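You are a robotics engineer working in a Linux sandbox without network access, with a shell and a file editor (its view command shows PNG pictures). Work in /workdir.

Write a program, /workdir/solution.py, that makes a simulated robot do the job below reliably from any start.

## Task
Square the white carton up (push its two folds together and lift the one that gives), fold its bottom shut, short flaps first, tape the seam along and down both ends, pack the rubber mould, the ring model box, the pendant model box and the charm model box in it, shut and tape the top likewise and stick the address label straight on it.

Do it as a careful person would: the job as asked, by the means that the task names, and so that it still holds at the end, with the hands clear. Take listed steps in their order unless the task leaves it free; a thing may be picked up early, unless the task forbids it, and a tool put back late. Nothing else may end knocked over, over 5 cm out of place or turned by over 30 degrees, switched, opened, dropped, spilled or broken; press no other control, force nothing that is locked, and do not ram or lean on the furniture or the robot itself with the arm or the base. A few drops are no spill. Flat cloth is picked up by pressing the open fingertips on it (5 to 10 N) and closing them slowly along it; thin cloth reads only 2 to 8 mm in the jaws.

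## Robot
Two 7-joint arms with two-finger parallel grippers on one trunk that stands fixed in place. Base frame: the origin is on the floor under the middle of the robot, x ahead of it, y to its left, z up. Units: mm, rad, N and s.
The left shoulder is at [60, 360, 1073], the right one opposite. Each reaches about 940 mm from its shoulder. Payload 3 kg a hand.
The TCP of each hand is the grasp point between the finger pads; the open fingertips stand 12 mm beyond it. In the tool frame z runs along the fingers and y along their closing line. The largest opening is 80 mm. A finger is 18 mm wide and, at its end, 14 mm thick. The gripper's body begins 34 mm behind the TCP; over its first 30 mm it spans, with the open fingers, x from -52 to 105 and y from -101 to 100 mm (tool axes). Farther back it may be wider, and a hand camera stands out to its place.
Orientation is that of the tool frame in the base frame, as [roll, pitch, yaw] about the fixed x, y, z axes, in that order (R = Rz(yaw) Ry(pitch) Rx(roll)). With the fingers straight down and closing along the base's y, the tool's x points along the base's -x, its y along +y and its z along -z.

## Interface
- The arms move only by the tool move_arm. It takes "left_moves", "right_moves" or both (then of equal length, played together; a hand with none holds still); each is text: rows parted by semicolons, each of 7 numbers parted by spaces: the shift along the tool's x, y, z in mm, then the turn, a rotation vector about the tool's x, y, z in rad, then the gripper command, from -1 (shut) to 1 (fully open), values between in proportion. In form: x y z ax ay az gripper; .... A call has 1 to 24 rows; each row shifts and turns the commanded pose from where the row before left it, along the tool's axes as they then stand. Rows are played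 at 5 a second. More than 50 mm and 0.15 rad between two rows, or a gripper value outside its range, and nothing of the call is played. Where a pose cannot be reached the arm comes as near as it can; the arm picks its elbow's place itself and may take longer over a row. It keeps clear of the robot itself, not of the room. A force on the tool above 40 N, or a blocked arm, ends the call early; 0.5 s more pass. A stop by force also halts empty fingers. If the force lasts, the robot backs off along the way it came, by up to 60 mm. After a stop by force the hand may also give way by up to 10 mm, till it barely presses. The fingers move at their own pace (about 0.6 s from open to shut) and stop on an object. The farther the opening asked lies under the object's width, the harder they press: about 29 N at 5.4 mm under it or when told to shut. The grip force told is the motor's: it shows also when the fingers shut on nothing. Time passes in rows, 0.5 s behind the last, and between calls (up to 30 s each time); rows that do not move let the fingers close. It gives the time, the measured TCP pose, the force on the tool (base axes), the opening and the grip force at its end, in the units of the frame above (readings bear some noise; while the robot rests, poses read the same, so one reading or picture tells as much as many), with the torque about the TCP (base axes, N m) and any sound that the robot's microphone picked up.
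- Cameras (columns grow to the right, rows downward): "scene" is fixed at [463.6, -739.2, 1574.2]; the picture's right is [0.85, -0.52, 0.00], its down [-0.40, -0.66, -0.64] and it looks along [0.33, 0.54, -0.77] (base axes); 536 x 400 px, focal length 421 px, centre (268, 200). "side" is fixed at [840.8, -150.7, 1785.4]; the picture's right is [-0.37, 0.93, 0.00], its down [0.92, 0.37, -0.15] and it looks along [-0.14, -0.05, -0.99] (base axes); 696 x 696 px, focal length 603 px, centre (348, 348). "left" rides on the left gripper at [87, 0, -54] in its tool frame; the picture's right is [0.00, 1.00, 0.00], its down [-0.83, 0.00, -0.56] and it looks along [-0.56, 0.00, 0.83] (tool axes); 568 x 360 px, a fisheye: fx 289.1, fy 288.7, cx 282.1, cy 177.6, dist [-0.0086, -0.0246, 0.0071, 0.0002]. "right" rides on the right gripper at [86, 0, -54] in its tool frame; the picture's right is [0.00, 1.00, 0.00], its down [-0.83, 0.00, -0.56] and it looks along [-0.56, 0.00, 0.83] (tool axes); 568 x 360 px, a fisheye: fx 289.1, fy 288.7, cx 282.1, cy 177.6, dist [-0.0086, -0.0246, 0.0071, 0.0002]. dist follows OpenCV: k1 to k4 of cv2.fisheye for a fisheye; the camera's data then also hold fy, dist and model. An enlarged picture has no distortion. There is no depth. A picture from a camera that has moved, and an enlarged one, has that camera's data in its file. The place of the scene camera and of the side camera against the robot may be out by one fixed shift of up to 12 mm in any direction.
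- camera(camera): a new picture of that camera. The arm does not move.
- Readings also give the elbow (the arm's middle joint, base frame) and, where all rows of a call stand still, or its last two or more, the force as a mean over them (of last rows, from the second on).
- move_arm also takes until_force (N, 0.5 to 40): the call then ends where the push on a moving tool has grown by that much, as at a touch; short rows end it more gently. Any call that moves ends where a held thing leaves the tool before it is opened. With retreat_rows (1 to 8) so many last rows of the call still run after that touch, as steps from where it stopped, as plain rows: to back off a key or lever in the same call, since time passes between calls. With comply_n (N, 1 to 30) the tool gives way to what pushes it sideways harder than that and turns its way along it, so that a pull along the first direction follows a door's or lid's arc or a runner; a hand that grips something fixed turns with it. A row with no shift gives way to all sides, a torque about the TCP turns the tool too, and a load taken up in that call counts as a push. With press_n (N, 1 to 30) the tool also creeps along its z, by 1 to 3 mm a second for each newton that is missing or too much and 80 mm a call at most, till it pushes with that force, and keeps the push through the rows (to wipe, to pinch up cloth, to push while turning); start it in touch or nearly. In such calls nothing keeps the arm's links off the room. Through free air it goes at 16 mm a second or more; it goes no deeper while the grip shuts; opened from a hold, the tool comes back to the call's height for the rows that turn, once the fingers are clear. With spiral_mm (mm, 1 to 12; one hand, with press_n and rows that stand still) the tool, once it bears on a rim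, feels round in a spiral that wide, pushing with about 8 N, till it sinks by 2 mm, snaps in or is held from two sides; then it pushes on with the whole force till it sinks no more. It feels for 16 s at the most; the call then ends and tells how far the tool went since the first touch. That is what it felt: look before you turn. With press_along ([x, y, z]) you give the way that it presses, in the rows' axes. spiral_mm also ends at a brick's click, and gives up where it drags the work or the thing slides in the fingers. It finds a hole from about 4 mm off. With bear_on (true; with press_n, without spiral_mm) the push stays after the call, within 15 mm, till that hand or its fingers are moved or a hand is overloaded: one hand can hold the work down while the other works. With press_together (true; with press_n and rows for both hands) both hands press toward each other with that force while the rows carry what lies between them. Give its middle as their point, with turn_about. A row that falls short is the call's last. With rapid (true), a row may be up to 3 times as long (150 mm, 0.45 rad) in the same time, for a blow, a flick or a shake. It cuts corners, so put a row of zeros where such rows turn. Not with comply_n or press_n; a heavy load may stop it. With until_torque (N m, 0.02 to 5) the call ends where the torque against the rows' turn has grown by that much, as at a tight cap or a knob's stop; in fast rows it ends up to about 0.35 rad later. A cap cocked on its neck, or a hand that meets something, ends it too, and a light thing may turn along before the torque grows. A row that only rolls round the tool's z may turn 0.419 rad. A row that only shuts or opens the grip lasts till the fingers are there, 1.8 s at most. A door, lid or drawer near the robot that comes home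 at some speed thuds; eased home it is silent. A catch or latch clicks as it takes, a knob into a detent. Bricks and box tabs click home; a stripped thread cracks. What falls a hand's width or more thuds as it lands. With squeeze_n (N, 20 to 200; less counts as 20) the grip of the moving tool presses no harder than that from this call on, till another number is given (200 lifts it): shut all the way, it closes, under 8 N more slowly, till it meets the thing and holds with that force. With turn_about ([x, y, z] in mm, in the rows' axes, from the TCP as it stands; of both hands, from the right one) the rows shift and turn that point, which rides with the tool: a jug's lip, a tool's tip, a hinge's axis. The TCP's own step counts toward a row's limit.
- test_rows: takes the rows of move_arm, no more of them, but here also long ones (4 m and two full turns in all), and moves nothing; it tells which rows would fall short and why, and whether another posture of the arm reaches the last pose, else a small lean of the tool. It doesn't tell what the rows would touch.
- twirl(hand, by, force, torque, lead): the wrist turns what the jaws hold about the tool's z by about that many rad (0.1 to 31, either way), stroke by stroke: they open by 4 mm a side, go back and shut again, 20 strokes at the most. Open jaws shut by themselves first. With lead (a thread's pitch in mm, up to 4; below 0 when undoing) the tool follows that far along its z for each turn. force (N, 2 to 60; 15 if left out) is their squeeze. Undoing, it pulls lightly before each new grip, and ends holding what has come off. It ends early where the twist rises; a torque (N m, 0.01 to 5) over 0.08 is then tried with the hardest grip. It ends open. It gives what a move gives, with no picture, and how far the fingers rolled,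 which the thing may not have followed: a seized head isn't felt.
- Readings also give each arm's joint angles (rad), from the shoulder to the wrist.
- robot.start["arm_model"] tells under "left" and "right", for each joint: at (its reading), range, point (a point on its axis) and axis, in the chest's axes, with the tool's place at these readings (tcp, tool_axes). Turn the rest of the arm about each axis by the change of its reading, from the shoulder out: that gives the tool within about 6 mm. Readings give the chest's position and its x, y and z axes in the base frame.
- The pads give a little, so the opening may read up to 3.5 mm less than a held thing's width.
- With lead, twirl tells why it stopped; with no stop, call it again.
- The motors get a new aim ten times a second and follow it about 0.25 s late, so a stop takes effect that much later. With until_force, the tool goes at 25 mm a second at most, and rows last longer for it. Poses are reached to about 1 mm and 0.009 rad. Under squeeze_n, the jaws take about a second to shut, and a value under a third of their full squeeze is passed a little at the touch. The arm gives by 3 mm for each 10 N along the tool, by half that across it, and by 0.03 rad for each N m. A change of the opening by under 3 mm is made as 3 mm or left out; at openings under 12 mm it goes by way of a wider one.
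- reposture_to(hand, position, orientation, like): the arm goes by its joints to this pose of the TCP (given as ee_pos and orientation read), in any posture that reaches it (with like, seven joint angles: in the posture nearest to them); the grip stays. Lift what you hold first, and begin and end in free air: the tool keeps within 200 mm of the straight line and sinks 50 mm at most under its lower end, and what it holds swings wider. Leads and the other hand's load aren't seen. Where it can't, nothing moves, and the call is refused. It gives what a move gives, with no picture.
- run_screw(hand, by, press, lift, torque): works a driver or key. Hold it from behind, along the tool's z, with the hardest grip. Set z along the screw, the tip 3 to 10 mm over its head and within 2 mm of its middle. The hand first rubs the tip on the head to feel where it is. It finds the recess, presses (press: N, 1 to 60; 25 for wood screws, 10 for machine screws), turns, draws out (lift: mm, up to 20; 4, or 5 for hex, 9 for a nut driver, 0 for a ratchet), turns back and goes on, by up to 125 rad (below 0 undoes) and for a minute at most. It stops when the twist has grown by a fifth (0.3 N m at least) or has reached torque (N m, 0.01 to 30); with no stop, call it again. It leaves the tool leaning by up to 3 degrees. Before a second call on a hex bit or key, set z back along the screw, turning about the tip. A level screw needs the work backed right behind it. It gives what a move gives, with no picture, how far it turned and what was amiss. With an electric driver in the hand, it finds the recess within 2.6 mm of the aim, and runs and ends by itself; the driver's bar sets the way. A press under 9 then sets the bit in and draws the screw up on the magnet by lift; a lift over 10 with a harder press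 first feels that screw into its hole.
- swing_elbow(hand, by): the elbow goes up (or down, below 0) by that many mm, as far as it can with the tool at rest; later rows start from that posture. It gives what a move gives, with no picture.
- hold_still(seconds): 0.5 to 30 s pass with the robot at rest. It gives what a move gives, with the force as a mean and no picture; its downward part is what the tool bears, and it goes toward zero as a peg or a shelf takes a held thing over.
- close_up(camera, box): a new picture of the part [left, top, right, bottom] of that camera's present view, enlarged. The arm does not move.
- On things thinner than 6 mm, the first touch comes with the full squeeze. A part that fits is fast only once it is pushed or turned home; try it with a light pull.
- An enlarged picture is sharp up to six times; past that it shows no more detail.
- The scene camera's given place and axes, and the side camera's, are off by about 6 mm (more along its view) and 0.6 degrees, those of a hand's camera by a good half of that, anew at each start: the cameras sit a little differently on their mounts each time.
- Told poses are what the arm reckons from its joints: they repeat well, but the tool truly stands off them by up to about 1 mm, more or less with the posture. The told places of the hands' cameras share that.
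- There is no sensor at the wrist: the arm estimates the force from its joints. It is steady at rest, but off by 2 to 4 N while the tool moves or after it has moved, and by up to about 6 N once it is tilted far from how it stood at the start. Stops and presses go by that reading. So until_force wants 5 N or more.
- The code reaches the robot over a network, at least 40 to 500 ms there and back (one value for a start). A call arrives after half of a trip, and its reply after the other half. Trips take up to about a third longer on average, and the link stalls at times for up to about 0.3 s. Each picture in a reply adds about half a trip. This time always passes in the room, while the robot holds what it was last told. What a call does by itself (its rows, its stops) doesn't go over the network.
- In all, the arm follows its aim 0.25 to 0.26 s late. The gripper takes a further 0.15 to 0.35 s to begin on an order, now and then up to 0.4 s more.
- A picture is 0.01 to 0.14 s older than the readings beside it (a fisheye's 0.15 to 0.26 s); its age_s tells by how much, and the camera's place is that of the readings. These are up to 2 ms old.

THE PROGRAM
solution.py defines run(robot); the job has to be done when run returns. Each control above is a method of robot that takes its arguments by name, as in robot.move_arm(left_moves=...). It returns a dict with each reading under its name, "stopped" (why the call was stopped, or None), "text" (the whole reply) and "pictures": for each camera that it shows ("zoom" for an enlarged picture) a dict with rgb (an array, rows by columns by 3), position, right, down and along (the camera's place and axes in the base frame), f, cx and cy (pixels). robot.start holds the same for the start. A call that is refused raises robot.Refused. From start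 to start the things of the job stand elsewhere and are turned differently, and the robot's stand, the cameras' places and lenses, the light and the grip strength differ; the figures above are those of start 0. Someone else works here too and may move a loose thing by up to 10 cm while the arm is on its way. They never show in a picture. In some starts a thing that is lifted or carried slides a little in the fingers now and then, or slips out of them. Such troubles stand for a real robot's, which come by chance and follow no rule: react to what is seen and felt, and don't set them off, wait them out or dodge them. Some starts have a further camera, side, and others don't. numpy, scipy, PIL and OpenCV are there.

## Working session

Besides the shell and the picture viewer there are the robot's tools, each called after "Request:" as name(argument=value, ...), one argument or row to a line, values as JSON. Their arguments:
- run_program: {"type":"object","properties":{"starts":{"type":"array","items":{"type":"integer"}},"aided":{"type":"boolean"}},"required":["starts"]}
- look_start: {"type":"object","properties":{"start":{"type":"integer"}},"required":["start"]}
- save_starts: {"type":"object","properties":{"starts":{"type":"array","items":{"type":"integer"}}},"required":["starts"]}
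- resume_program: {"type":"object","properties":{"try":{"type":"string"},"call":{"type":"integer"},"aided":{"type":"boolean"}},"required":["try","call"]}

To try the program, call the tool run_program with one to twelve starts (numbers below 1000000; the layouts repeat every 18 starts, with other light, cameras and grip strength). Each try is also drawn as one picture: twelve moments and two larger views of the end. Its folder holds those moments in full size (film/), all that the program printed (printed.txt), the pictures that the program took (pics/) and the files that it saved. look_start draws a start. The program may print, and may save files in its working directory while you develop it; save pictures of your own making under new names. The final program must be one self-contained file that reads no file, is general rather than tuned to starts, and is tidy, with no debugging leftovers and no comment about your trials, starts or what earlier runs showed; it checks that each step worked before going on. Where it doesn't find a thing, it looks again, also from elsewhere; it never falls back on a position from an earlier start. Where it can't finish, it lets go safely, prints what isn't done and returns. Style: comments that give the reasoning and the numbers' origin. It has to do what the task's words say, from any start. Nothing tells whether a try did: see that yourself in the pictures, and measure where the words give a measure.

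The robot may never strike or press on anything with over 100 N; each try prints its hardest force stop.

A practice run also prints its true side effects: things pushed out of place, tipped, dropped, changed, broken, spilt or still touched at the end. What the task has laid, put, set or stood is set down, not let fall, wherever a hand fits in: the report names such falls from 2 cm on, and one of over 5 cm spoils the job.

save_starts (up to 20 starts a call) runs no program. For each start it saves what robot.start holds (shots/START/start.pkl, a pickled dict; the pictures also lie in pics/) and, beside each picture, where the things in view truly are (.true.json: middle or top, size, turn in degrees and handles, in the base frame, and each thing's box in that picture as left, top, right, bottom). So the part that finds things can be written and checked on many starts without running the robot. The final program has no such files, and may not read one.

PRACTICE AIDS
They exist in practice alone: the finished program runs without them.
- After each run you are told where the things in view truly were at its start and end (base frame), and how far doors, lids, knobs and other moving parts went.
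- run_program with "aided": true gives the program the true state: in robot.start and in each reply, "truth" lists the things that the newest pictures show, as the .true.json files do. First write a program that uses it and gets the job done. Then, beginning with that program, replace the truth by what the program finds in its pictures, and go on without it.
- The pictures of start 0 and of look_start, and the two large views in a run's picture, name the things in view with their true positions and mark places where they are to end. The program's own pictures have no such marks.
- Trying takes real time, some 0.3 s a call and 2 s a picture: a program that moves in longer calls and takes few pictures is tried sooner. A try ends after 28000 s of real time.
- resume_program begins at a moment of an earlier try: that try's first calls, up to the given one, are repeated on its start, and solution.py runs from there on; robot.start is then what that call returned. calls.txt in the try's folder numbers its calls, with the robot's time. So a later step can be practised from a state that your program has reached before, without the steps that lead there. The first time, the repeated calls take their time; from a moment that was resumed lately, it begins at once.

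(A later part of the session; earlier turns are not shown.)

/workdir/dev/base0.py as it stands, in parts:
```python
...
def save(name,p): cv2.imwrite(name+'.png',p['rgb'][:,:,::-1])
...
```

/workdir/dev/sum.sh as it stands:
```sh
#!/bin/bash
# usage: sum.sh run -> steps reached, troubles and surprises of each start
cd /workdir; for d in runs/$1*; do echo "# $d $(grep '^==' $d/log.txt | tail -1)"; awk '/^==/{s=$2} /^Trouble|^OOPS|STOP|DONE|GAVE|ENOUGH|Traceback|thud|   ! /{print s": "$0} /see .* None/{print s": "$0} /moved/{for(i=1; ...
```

Request:
run_program(
  starts=[113,103,35,58],
  aided=true,
)

```text
start 113: the program ran to its end; ended at 278 s after 117 calls; force stops 0; side effects: none; picture: runs/109_start113/film.png
truly, at the start (base frame, mm): white carton middle [637.0, -157.0, 742.0], turned -125.0 degrees; rubber mould middle [487.0, -33.0, 750.0], turned -2.0 degrees; white carton inside top [603.0, -133.0, 818.0], turned -125.0 degrees; ring model box middle [596.0, 44.0, 758.0], turned -110.0 degrees; pendant model box middle [641.0, 177.0, 755.0], turned 110.0 degrees; charm model box middle [561.0, 283.0, 755.0], turned 29.0 degrees; address label middle [780.0, 71.0, 815.0], turned -82.0 degrees; white carton back bottom flap middle [481.0, -231.0, 751.0], turned to 0.0 degrees (shut 90.0, open 0.0); white carton back wall middle [552.0, -280.0, 751.0], turned to 178.0 degrees (shut 90.0, open 0.0); white carton right bottom flap middle [467.0, -258.0, 744.0], turned to -0.0 degrees (shut 90.0, open 0.0); white carton front bottom flap middle [566.0, -107.0, 742.0], turned to 0.0 degrees (shut 90.0, open 0.0); white carton left bottom flap middle [587.0, -85.0, 748.0], turned to 0.0 degrees (shut 90.0, open 0.0); white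 carton left wall middle [654.0, -132.0, 748.0], turned to 2.0 degrees (shut 90.0, open 0.0); white carton back top flap middle [623.0, -329.0, 751.0], turned to 0.0 degrees (shut 90.0, open 0.0); white carton front top flap middle [708.0, -206.0, 742.0], turned to 0.0 degrees (shut 90.0, open 0.0); white carton left top flap middle [722.0, -179.0, 748.0], turned to 0.0 degrees (shut 90.0, open 0.0)
truly, at the end (base frame, mm): white carton middle [637.0, -157.0, 742.0], turned -125.0 degrees; rubber mould middle [487.0, -33.0, 750.0], turned -2.0 degrees; white carton inside top [603.0, -133.0, 818.0], turned -125.0 degrees; ring model box middle [596.0, 44.0, 758.0], turned -110.0 degrees; pendant model box middle [641.0, 177.0, 755.0], turned 110.0 degrees; charm model box middle [561.0, 283.0, 755.0], turned 29.0 degrees; address label middle [780.0, 71.0, 815.0], turned -82.0 degrees; red tape gun middle [659.0, -497.0, 769.0], turned -2.0 degrees; white carton right top flap middle [602.0, -352.0, 744.0], turned to -0.0 degrees (shut 90.0, open 0.0); white carton back top flap middle [623.0, -329.0, 751.0], turned to 0.0 degrees (shut 90.0, open 0.0); white carton right wall middle [534.0, -305.0, 744.0], turned to 2.0 degrees (shut 90.0, open 0.0); white carton back wall middle [552.0, -280.0, 751.0], turned to 178.0 degrees (shut 90.0, open 0.0); white carton back bottom flap middle [481.0, -231.0, 751.0], turned to 0.0 degrees (shut 90.0, open 0.0); white carton front top flap middle [708.0, -206.0, 742.0], turned to 0.0 degrees (shut 90.0, open 0.0); white carton left top flap middle [722.0, -179.0, 748.0], turned to 0.0 degrees (shut 90.0, open 0.0); white carton left wall middle [654.0, -132.0, 748.0], turned to 2.0 degrees (shut 90.0, open 0.0)
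truly, parts that move: white carton back bottom flap turns from 90 (shut) to 0 (open) degrees: 0 at the start, 0 to 0 on the way, 0 at the end; white carton back wall turns from 90 (shut) to 0 (open) degrees: 178 at the start, 178 to 178 on the way, 178 at the end; white carton right bottom flap turns from 90 (shut) to 0 (open) degrees: -0 at the start, -0 to -0 on the way, -0 at the end; white carton front bottom flap turns from 90 (shut) to 0 (open) degrees: 0 at the start, 0 to 0 on the way, 0 at the end; white carton left bottom flap turns from 90 (shut) to 0 (open) degrees: 0 at the start, 0 to 0 on the way, 0 at the end; white carton left wall turns from 90 (shut) to 0 (open) degrees: 2 at the start, 2 to 2 on the way, 2 at the end; white carton back top flap turns from 90 (shut) to 0 (open) degrees: 0 at the start, 0 to 0 on the way, 0 at the end; white carton front top flap turns from 90 (shut) to 0 (open) degrees: 0 at the start, 0 to 0 on the way, 0 at the end

start 103: the program ran to its end; ended at 263 s after 118 calls; force stops 0; side effects: none; picture: runs/109_start103/film.png
truly, at the start (base frame, mm): white carton middle [541.0, -111.0, 742.0], turned -96.0 degrees; rubber mould middle [510.0, 80.0, 750.0], turned 19.0 degrees; white carton inside top [500.0, -107.0, 818.0], turned -96.0 degrees; ring model box middle [417.0, 76.0, 758.0], turned 2.0 degrees; pendant model box middle [506.0, 281.0, 755.0], turned 59.0 degrees; charm model box middle [623.0, 258.0, 755.0], turned -105.0 degrees; address label middle [719.0, 113.0, 815.0], turned -61.0 degrees; white carton left wall middle [544.0, -81.0, 748.0], turned to 2.0 degrees (shut 90.0, open 0.0); white carton back wall middle [526.0, -261.0, 751.0], turned to 178.0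 degrees (shut 90.0, open 0.0); white carton left bottom flap middle [462.0, -73.0, 748.0], turned to 0.0 degrees (shut 90.0, open 0.0); white carton front bottom flap middle [456.0, -103.0, 742.0], turned to 0.0 degrees (shut 90.0, open 0.0); white carton back bottom flap middle [440.0, -252.0, 751.0], turned to 0.0 degrees (shut 90.0, open 0.0); white carton left top flap middle [626.0, -90.0, 748.0], turned to 0.0 degrees (shut 90.0, open 0.0); white carton front top flap middle [627.0, -120.0, 742.0], turned to 0.0 degrees (shut 90.0, open 0.0); white carton back top flap middle [612.0, -269.0, 751.0], turned to 0.0 degrees (shut 90.0, open 0.0); white carton right wall middle [523.0, -291.0, 744.0], turned to 2.0 degrees (shut 90.0, open 0.0)
truly, at the end (base frame, mm): white carton middle [541.0, -111.0, 742.0], turned -96.0 degrees; rubber mould middle [510.0, 80.0, 750.0], turned 19.0 degrees; white carton inside top [500.0, -107.0, 818.0], turned -96.0 degrees; ring model box middle [417.0, 76.0, 758.0], turned 2.0 degrees; pendant model box middle [506.0, 281.0, 755.0], turned 59.0 degrees; charm model box middle [623.0, 258.0, 755.0], turned -105.0 degrees; address label middle [719.0, 113.0, 815.0], turned -61.0 degrees; red tape gun middle [681.0, -520.0, 769.0], turned -9.0 degrees; white carton right top flap middle [605.0, -299.0, 744.0], turned to -0.0 degrees (shut 90.0, open 0.0); white carton right wall middle [523.0, -291.0, 744.0], turned to 2.0 degrees (shut 90.0, open 0.0); white carton back top flap middle [612.0, -269.0, 751.0], turned to 0.0 degrees (shut 90.0, open 0.0); white carton back wall middle [526.0, -261.0, 751.0], turned to 178.0 degrees (shut 90.0, open 0.0); white carton right bottom flap middle [441.0, -282.0, 744.0], turned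 to -0.0 degrees (shut 90.0, open 0.0); white carton back bottom flap middle [440.0, -252.0, 751.0], turned to 0.0 degrees (shut 90.0, open 0.0); white carton front top flap middle [627.0, -120.0, 742.0], turned to 0.0 degrees (shut 90.0, open 0.0); white carton left top flap middle [626.0, -90.0, 748.0], turned to 0.0 degrees (shut 90.0, open 0.0)
truly, parts that move: white carton left wall turns from 90 (shut) to 0 (open) degrees: 2 at the start, 2 to 2 on the way, 2 at the end; white carton back wall turns from 90 (shut) to 0 (open) degrees: 178 at the start, 178 to 178 on the way, 178 at the end; white carton left bottom flap turns from 90 (shut) to 0 (open) degrees: 0 at the start, 0 to 0 on the way, 0 at the end; white carton front bottom flap turns from 90 (shut) to 0 (open) degrees: 0 at the start, 0 to 0 on the way, 0 at the end; white carton back bottom flap turns from 90 (shut) to 0 (open) degrees: 0 at the start, 0 to 0 on the way, 0 at the end; white carton left top flap turns from 90 (shut) to 0 (open) degrees: 0 at the start, 0 to 0 on the way, 0 at the end; white carton front top flap turns from 90 (shut) to 0 (open) degrees: 0 at the start, 0 to 0 on the way, 0 at the end; white carton back top flap turns from 90 (shut) to 0 (open) degrees: 0 at the start, 0 to 0 on the way, 0 at the end

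start 35: the program ran to its end; ended at 241 s after 117 calls; force stops 0; side effects: none; picture: runs/109_start35/film.png
truly, at the start (base frame, mm): white carton middle [654.0, -116.0, 742.0], turned -85.0 degrees; rubber mould middle [621.0, 177.0, 750.0], turned -73.0 degrees; white carton inside top [612.0, -120.0, 818.0], turned -85.0 degrees; ring model box middle [472.0, 141.0, 758.0], turned -6.0 degrees; pendant model box middle [503.0, 363.0, 755.0], turned 83.0 degrees; charm model box middle [641.0, 387.0, 755.0], turned 125.0 degrees; address label middle [775.0, 150.0, 815.0], turned -86.0 degrees; white carton back bottom flap middle [582.0, -273.0, 751.0], turned to 0.0 degrees (shut 90.0, open 0.0); white carton front bottom flap middle [568.0, -124.0, 742.0], turned to 0.0 degrees (shut 90.0, open 0.0); white carton left bottom flap middle [569.0, -94.0, 748.0], turned to 0.0 degrees (shut 90.0, open 0.0); white carton back wall middle [668.0, -265.0, 751.0], turned to 178.0 degrees (shut 90.0, open 0.0); white carton left wall middle [651.0, -86.0, 748.0], turned to 2.0 degrees (shut 90.0, open 0.0); white carton right wall middle [671.0, -295.0, 744.0], turned to 2.0 degrees (shut 90.0, open 0.0); white carton back top flap middle [754.0, -257.0, 751.0], turned to 0.0 degrees (shut 90.0, open 0.0); white carton front top flap middle [740.0, -108.0, 742.0], turned to 0.0 degrees (shut 90.0, open 0.0); white carton left top flap middle [733.0, -78.0, 748.0], turned to 0.0 degrees (shut 90.0, open 0.0)
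truly, at the end (base frame, mm): white carton middle [654.0, -116.0, 742.0], turned -85.0 degrees; rubber mould middle [621.0, 177.0, 750.0], turned -73.0 degrees; white carton inside top [612.0, -120.0, 818.0], turned -85.0 degrees; ring model box middle [472.0, 141.0, 758.0], turned -6.0 degrees; pendant model box middle [503.0, 363.0, 755.0], turned 83.0 degrees; charm model box middle [641.0, 387.0, 755.0], turned 125.0 degrees; address label middle [775.0, 150.0, 815.0], turned -86.0 degrees; red tape gun middle [731.0, -503.0, 769.0], turned -8.0 degrees; white carton right bottom flap middle [589.0, -303.0, 744.0], turned to -0.0 degrees (shut 90.0, open 0.0); white carton right wall middle [671.0, -295.0, 744.0], turned to 2.0 degrees (shut 90.0, open 0.0); white carton back bottom flap middle [582.0, -273.0, 751.0], turned to 0.0 degrees (shut 90.0, open 0.0); white carton back wall middle [668.0, -265.0, 751.0], turned to 178.0 degrees (shut 90.0, open 0.0); white carton right top flap middle [753.0, -287.0, 744.0], turned to -0.0 degrees (shut 90.0, open 0.0); white carton back top flap middle [754.0, -257.0, 751.0], turned to 0.0 degrees (shut 90.0, open 0.0); white carton front bottom flap middle [568.0, -124.0, 742.0], turned to 0.0 degrees (shut 90.0, open 0.0); white carton front top flap middle [740.0, -108.0, 742.0], turned to 0.0 degrees (shut 90.0, open 0.0)
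truly, parts that move: white carton back bottom flap turns from 90 (shut) to 0 (open) degrees: 0 at the start, 0 to 0 on the way, 0 at the end; white carton front bottom flap turns from 90 (shut) to 0 (open) degrees: 0 at the start, 0 to 0 on the way, 0 at the end; white carton left bottom flap turns from 90 (shut) to 0 (open) degrees: 0 at the start, 0 to 0 on the way, 0 at the end; white carton back wall turns from 90 (shut) to 0 (open) degrees: 178 at the start, 178 to 178 on the way, 178 at the end; white carton left wall turns from 90 (shut) to 0 (open) degrees: 2 at the start, 2 to 2 on the way, 2 at the end; white carton right wall turns from 90 (shut) to 0 (open) degrees: 2 at the start, 2 to 2 on the way, 2 at the end; white carton back top flap turns from 90 (shut) to 0 (open) degrees: 0 at the start, 0 to 0 on the way, 0 at the end; white carton front top flap turns from 90 (shut) to 0 (open) degrees: 0 at the start, 0 to 0 on the way, 0 at the end

start 58: the program ran to its end; ended at 247 s after 120 calls; force stops 0; side effects: none; picture: runs/109_start58/film.png
truly, at the start (base frame, mm): white carton middle [550.0, -173.0, 742.0], turned -27.0 degrees; rubber mould middle [526.0, 73.0, 750.0], turned 163.0 degrees; white carton inside top [531.0, -211.0, 818.0], turned -27.0 degrees; ring model box middle [442.0, 94.0, 758.0], turned -19.0 degrees; pendant model box middle [493.0, 306.0, 755.0], turned -137.0 degrees; charm model box middle [530.0, 208.0, 755.0], turned -31.0 degrees; address label middle [657.0, 210.0, 815.0], turned -115.0 degrees; label feeder middle [681.0, 199.0, 777.0], turned -115.0 degrees; white carton left bottom flap middle [486.0, -233.0, 748.0], turned to 0.0 degrees (shut 90.0, open 0.0); white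 carton front bottom flap middle [511.0, -250.0, 742.0], turned to 0.0 degrees (shut 90.0, open 0.0); white carton left wall middle [523.0, -160.0, 748.0], turned to 2.0 degrees (shut 90.0, open 0.0); white carton left top flap middle [560.0, -86.0, 748.0], turned to 0.0 degrees (shut 90.0, open 0.0); white carton back bottom flap middle [645.0, -318.0, 751.0], turned to 0.0 degrees (shut 90.0, open 0.0); white carton front top flap middle [589.0, -96.0, 742.0], turned to 0.0 degrees (shut 90.0, open 0.0); white carton back wall middle [684.0, -240.0, 751.0], turned to 178.0 degrees (shut 90.0, open 0.0); white carton back top flap middle [723.0, -163.0, 751.0], turned to 0.0 degrees (shut 90.0, open 0.0)
truly, at the end (base frame, mm): white carton middle [550.0, -173.0, 742.0], turned -27.0 degrees; rubber mould middle [526.0, 73.0, 750.0], turned 163.0 degrees; white carton inside top [531.0, -211.0, 818.0], turned -27.0 degrees; ring model box middle [442.0, 94.0, 758.0], turned -19.0 degrees; pendant model box middle [493.0, 306.0, 755.0], turned -137.0 degrees; charm model box middle [530.0, 208.0, 755.0], turned -31.0 degrees; address label middle [657.0, 210.0, 815.0], turned -115.0 degrees; red tape gun middle [613.0, -554.0, 769.0], turned -6.0 degrees; white carton back bottom flap middle [645.0, -318.0, 751.0], turned to 0.0 degrees (shut 90.0, open 0.0); white carton right bottom flap middle [674.0, -328.0, 744.0], turned to -0.0 degrees (shut 90.0, open 0.0); white carton front bottom flap middle [511.0, -250.0, 742.0], turned to 0.0 degrees (shut 90.0, open 0.0); white carton left bottom flap middle [486.0, -233.0, 748.0], turned to 0.0 degrees (shut 90.0, open 0.0); wax ring slice middle [513.0, -913.0, 746.0], turned -90.0 degrees; white carton back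 wall middle [684.0, -240.0, 751.0], turned to 178.0 degrees (shut 90.0, open 0.0); white carton left wall middle [523.0, -160.0, 748.0], turned to 2.0 degrees (shut 90.0, open 0.0)
truly, parts that move: white carton left bottom flap turns from 90 (shut) to 0 (open) degrees: 0 at the start, 0 to 0 on the way, 0 at the end; white carton front bottom flap turns from 90 (shut) to 0 (open) degrees: 0 at the start, 0 to 0 on the way, 0 at the end; white carton left wall turns from 90 (shut) to 0 (open) degrees: 2 at the start, 2 to 2 on the way, 2 at the end; white carton left top flap turns from 90 (shut) to 0 (open) degrees: 0 at the start, 0 to 0 on the way, 0 at the end; white carton back bottom flap turns from 90 (shut) to 0 (open) degrees: 0 at the start, 0 to 0 on the way, 0 at the end; white carton front top flap turns from 90 (shut) to 0 (open) degrees: 0 at the start, 0 to 0 on the way, 0 at the end; white carton back wall turns from 90 (shut) to 0 (open) degrees: 178 at the start, 178 to 178 on the way, 178 at the end; white carton back top flap turns from 90 (shut) to 0 (open) degrees: 0 at the start, 0 to 0 on the way, 0 at the end
```

```bash
cd /workdir && dev/sum.sh 109 2>&1 | tail -40; grep "RIGHTED\|DONE\|see gun\|thud" runs/109_*/log.txt | head -60; ls runs/109_start113 | head -30
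```

```text
# runs/109_start103 == 0 find the things #0 t=0
0: DONE #118 t=263
# runs/109_start113 == 0 find the things #0 t=0
0: DONE #117 t=278
# runs/109_start35 == 0 find the things #0 t=0
0: DONE #117 t=240
# runs/109_start58 == 0 find the things #0 t=0
0: DONE #120 t=247
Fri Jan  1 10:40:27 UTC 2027
runs/109_start103/log.txt:  see gun #48 [ 591.9 -523.4  739.9] -9.0 moved 1.6 0.2 q92/1 
runs/109_start103/log.txt:  see gun #79 [ 605.2 -517.5  739.9] -9.7 moved 14.5 0.7 q76/13 
runs/109_start103/log.txt:  see gun #101 [ 614.9 -517.6  739.9] -10.4 moved 9.7 0.7 q92/2 
runs/109_start103/log.txt:RIGHTED [23.7   1.38]
runs/109_start103/log.txt:  see gun #106 [ 614.8 -518.1  739.9] -10.2 moved 0.5 0.2 q92/1 
runs/109_start103/log.txt:  see gun #118 [ 592.2 -522.6  739.9] -9.1 moved 0.8 0.0 q92/1 
runs/109_start103/log.txt:DONE #118 t=263
runs/109_start113/log.txt:  see gun #47 [ 569.4 -510.3  740.1] -2.2 moved 0.8 0.3 q92/1 
runs/109_start113/log.txt:  see gun #78 [ 582.3 -501.2  740.1] -2.8 moved 15.8 0.6 q82/10 
runs/109_start113/log.txt:  see gun #100 [ 591.8 -499.   740.1] -2.6 moved 9.7 0.2 q92/2 
runs/109_start113/log.txt:RIGHTED [25.06  0.46]
runs/109_start113/log.txt:  see gun #105 [ 592.1 -499.1  740.1] -2.7 moved 0.4 0.0 q94/1 
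runs/109_start113/log.txt:  see gun #117 [ 570.7 -508.7  740.1] -2.0 moved 2.1 0.1 q94/1 
runs/109_start113/log.txt:DONE #117 t=278
runs/109_start35/log.txt:  see gun #47 [ 643.6 -503.4  739.7] -8.8 moved 3.0 0.6 q92/1 
runs/109_start35/log.txt:  see gun #78 [ 654.7 -497.2  739.7] -9.2 moved 12.7 0.4 q75/13 
runs/109_start35/log.txt:  see gun #100 [ 658.7 -496.1  739.7] -9.4 moved 4.1 0.2 q92/2 
runs/109_start35/log.txt:RIGHTED [16.69  0.57]
runs/109_start35/log.txt:  see gun #105 [ 659.6 -497.6  739.7] -9.0 moved 1.8 0.4 q94/1 
runs/109_start35/log.txt:  see gun #117 [ 643.8 -506.6  739.7] -7.7 moved 3.2 1.1 q94/1 
runs/109_start35/log.txt:DONE #117 t=240
runs/109_start58/log.txt:  see gun #47 [ 526.  -562.5  740.2] -5.5 moved 1.2 0.1 q92/1 
runs/109_start58/log.txt:  see gun #80 [ 532.9 -564.6  740.2] -5.3 moved 7.2 0.1 q63/13 
runs/109_start58/log.txt:  see gun #102 [ 541.4 -569.2  740.2] -5.3 moved 9.7 0.1 q92/2 
runs/109_start58/log.txt:RIGHTED [16.84  0.22]
runs/109_start58/log.txt:  see gun #107 [ 541.6 -568.3  740.2] -5.1 moved 0.9 0.2 q92/1 
runs/109_start58/log.txt:  see gun #120 [ 526.5 -563.1  740.2] -5.6 moved 0.8 0.1 q92/1 
runs/109_start58/log.txt:DONE #120 t=247
calls.txt
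ck_01.pkl
film
film.png
log.txt
pics
printed.txt
shot_0005.pkl
shot_0009.pkl
shot_0013.pkl
shot_0018.pkl
shot_0024.pkl
shot_0028.pkl
shot_0033.pkl
shot_0037.pkl
shot_0047.pkl
shot_0078.pkl
shot_0100.pkl
shot_0105.pkl
shot_0117.pkl
solution.py
v01_k0.pkl
v01_k0.png
v02_k1.pkl
v02_k1.png
v03_k2.pkl
v03_k2.png
v04_k3.pkl
v04_k3.png
```

```bash
cd /workdir && cat dev/e1.py; cat dev/final.sh; cat dev/mk.sh; wc -l src/*
```

```text
OOPS=3; UNTIL=1
def after(job):
    rig,eyes=job.rig,job.eyes; gun=eyes.places['gun']
    rig.park('left'); rig.grip('right',80)
    gun=eyes.find('gun','right',[eyes.look('right',gun@(60*X),gun.yaw,400,10)])
    way=rig.travel('right',*[[w[0].back(70)]+w for w in gun@overturning()])[1:]
    rig.go('right',way[0],until_force=7); rig.grip('right',0,squeeze_n=20)
    for k,part in enumerate((way[:2],way[2:5],way[5:9],way[9:])):
        rig.go('right',part,step=6); snap('scene','k%d'%k,gun@vec(100,0,150),300)
    rig.grip('right',80); rig.go('right',way[-1].back(70),step=8)
    eyes.lifted.add('gun'); job.right_gun(); print('RIGHTED',eyes.places['gun'].gap(gun)*(1,57.3))
    job.pick('right','gun',lambda:[HANDLE],60,200); job.put('right','gun',HANDLE,[gun])
#!/bin/bash
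# builds the tidy solution.py
cd /workdir; cat src/*.py > solution.py; python3 -m py_compile solution.py; wc solution.py
#!/bin/bash
# usage: mk.sh [run-prefix step]  -> builds solution.py with debug hooks (dev/e1.py may override); prints the call to resume from
cd /workdir; cat src/*.py dev/armdata.py dev/dbg.py dev/e1.py > solution.py
python3 - "$@" <<'P' 
import sys,glob,pickle,zlib,base64
ck=None
if len(sys.argv)>2:
    f=glob.glob(f'runs/{sys.argv[1]}*/ck_{int(sys.argv[2]):02d}.pkl'); f=sorted(f,key=len)[0]; raw=open(f,'rb').read(); ck=base64.b64encode(zlib.compress(raw)).decode(); print(f,'call',pickle.loads(raw)['n'])
open('solution.py','a').write('\nCK=%r\n'%ck)
P
python3 -m py_compile solution.py
   187 src/a_geom.py
   327 src/b_arm.py
   286 src/c_sight.py
   317 src/d_paths.py
   325 src/e_eyes.py
   147 src/f_sites.py
   668 src/g_job.py
  2257 total
```

```bash
cd /workdir && python3 - <<'P'
from PIL import Image
import glob
ims=[]
for r in ('113','103'):
    ims.append([Image.open(f).convert('RGB').resize((300,300)) for f in sorted(glob.glob(f'runs/109_start{r}/v0*_k*.png'))])
W=Image.new('RGB',(1200,600))
for j,row in enumerate(ims):
    for i,im in enumerate(row): W.paste(im,(300*i,300*j))
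W.save('tmp/m.png')
P
echo "OOPS=5" > dev/e1.py; rm -rf bak/src_c17a; cp -r src bak/src_c17a; dev/final.sh; awk 'length>120' solution.py | wc -l
```

```text
  2257  14587 112286 solution.py
0
```

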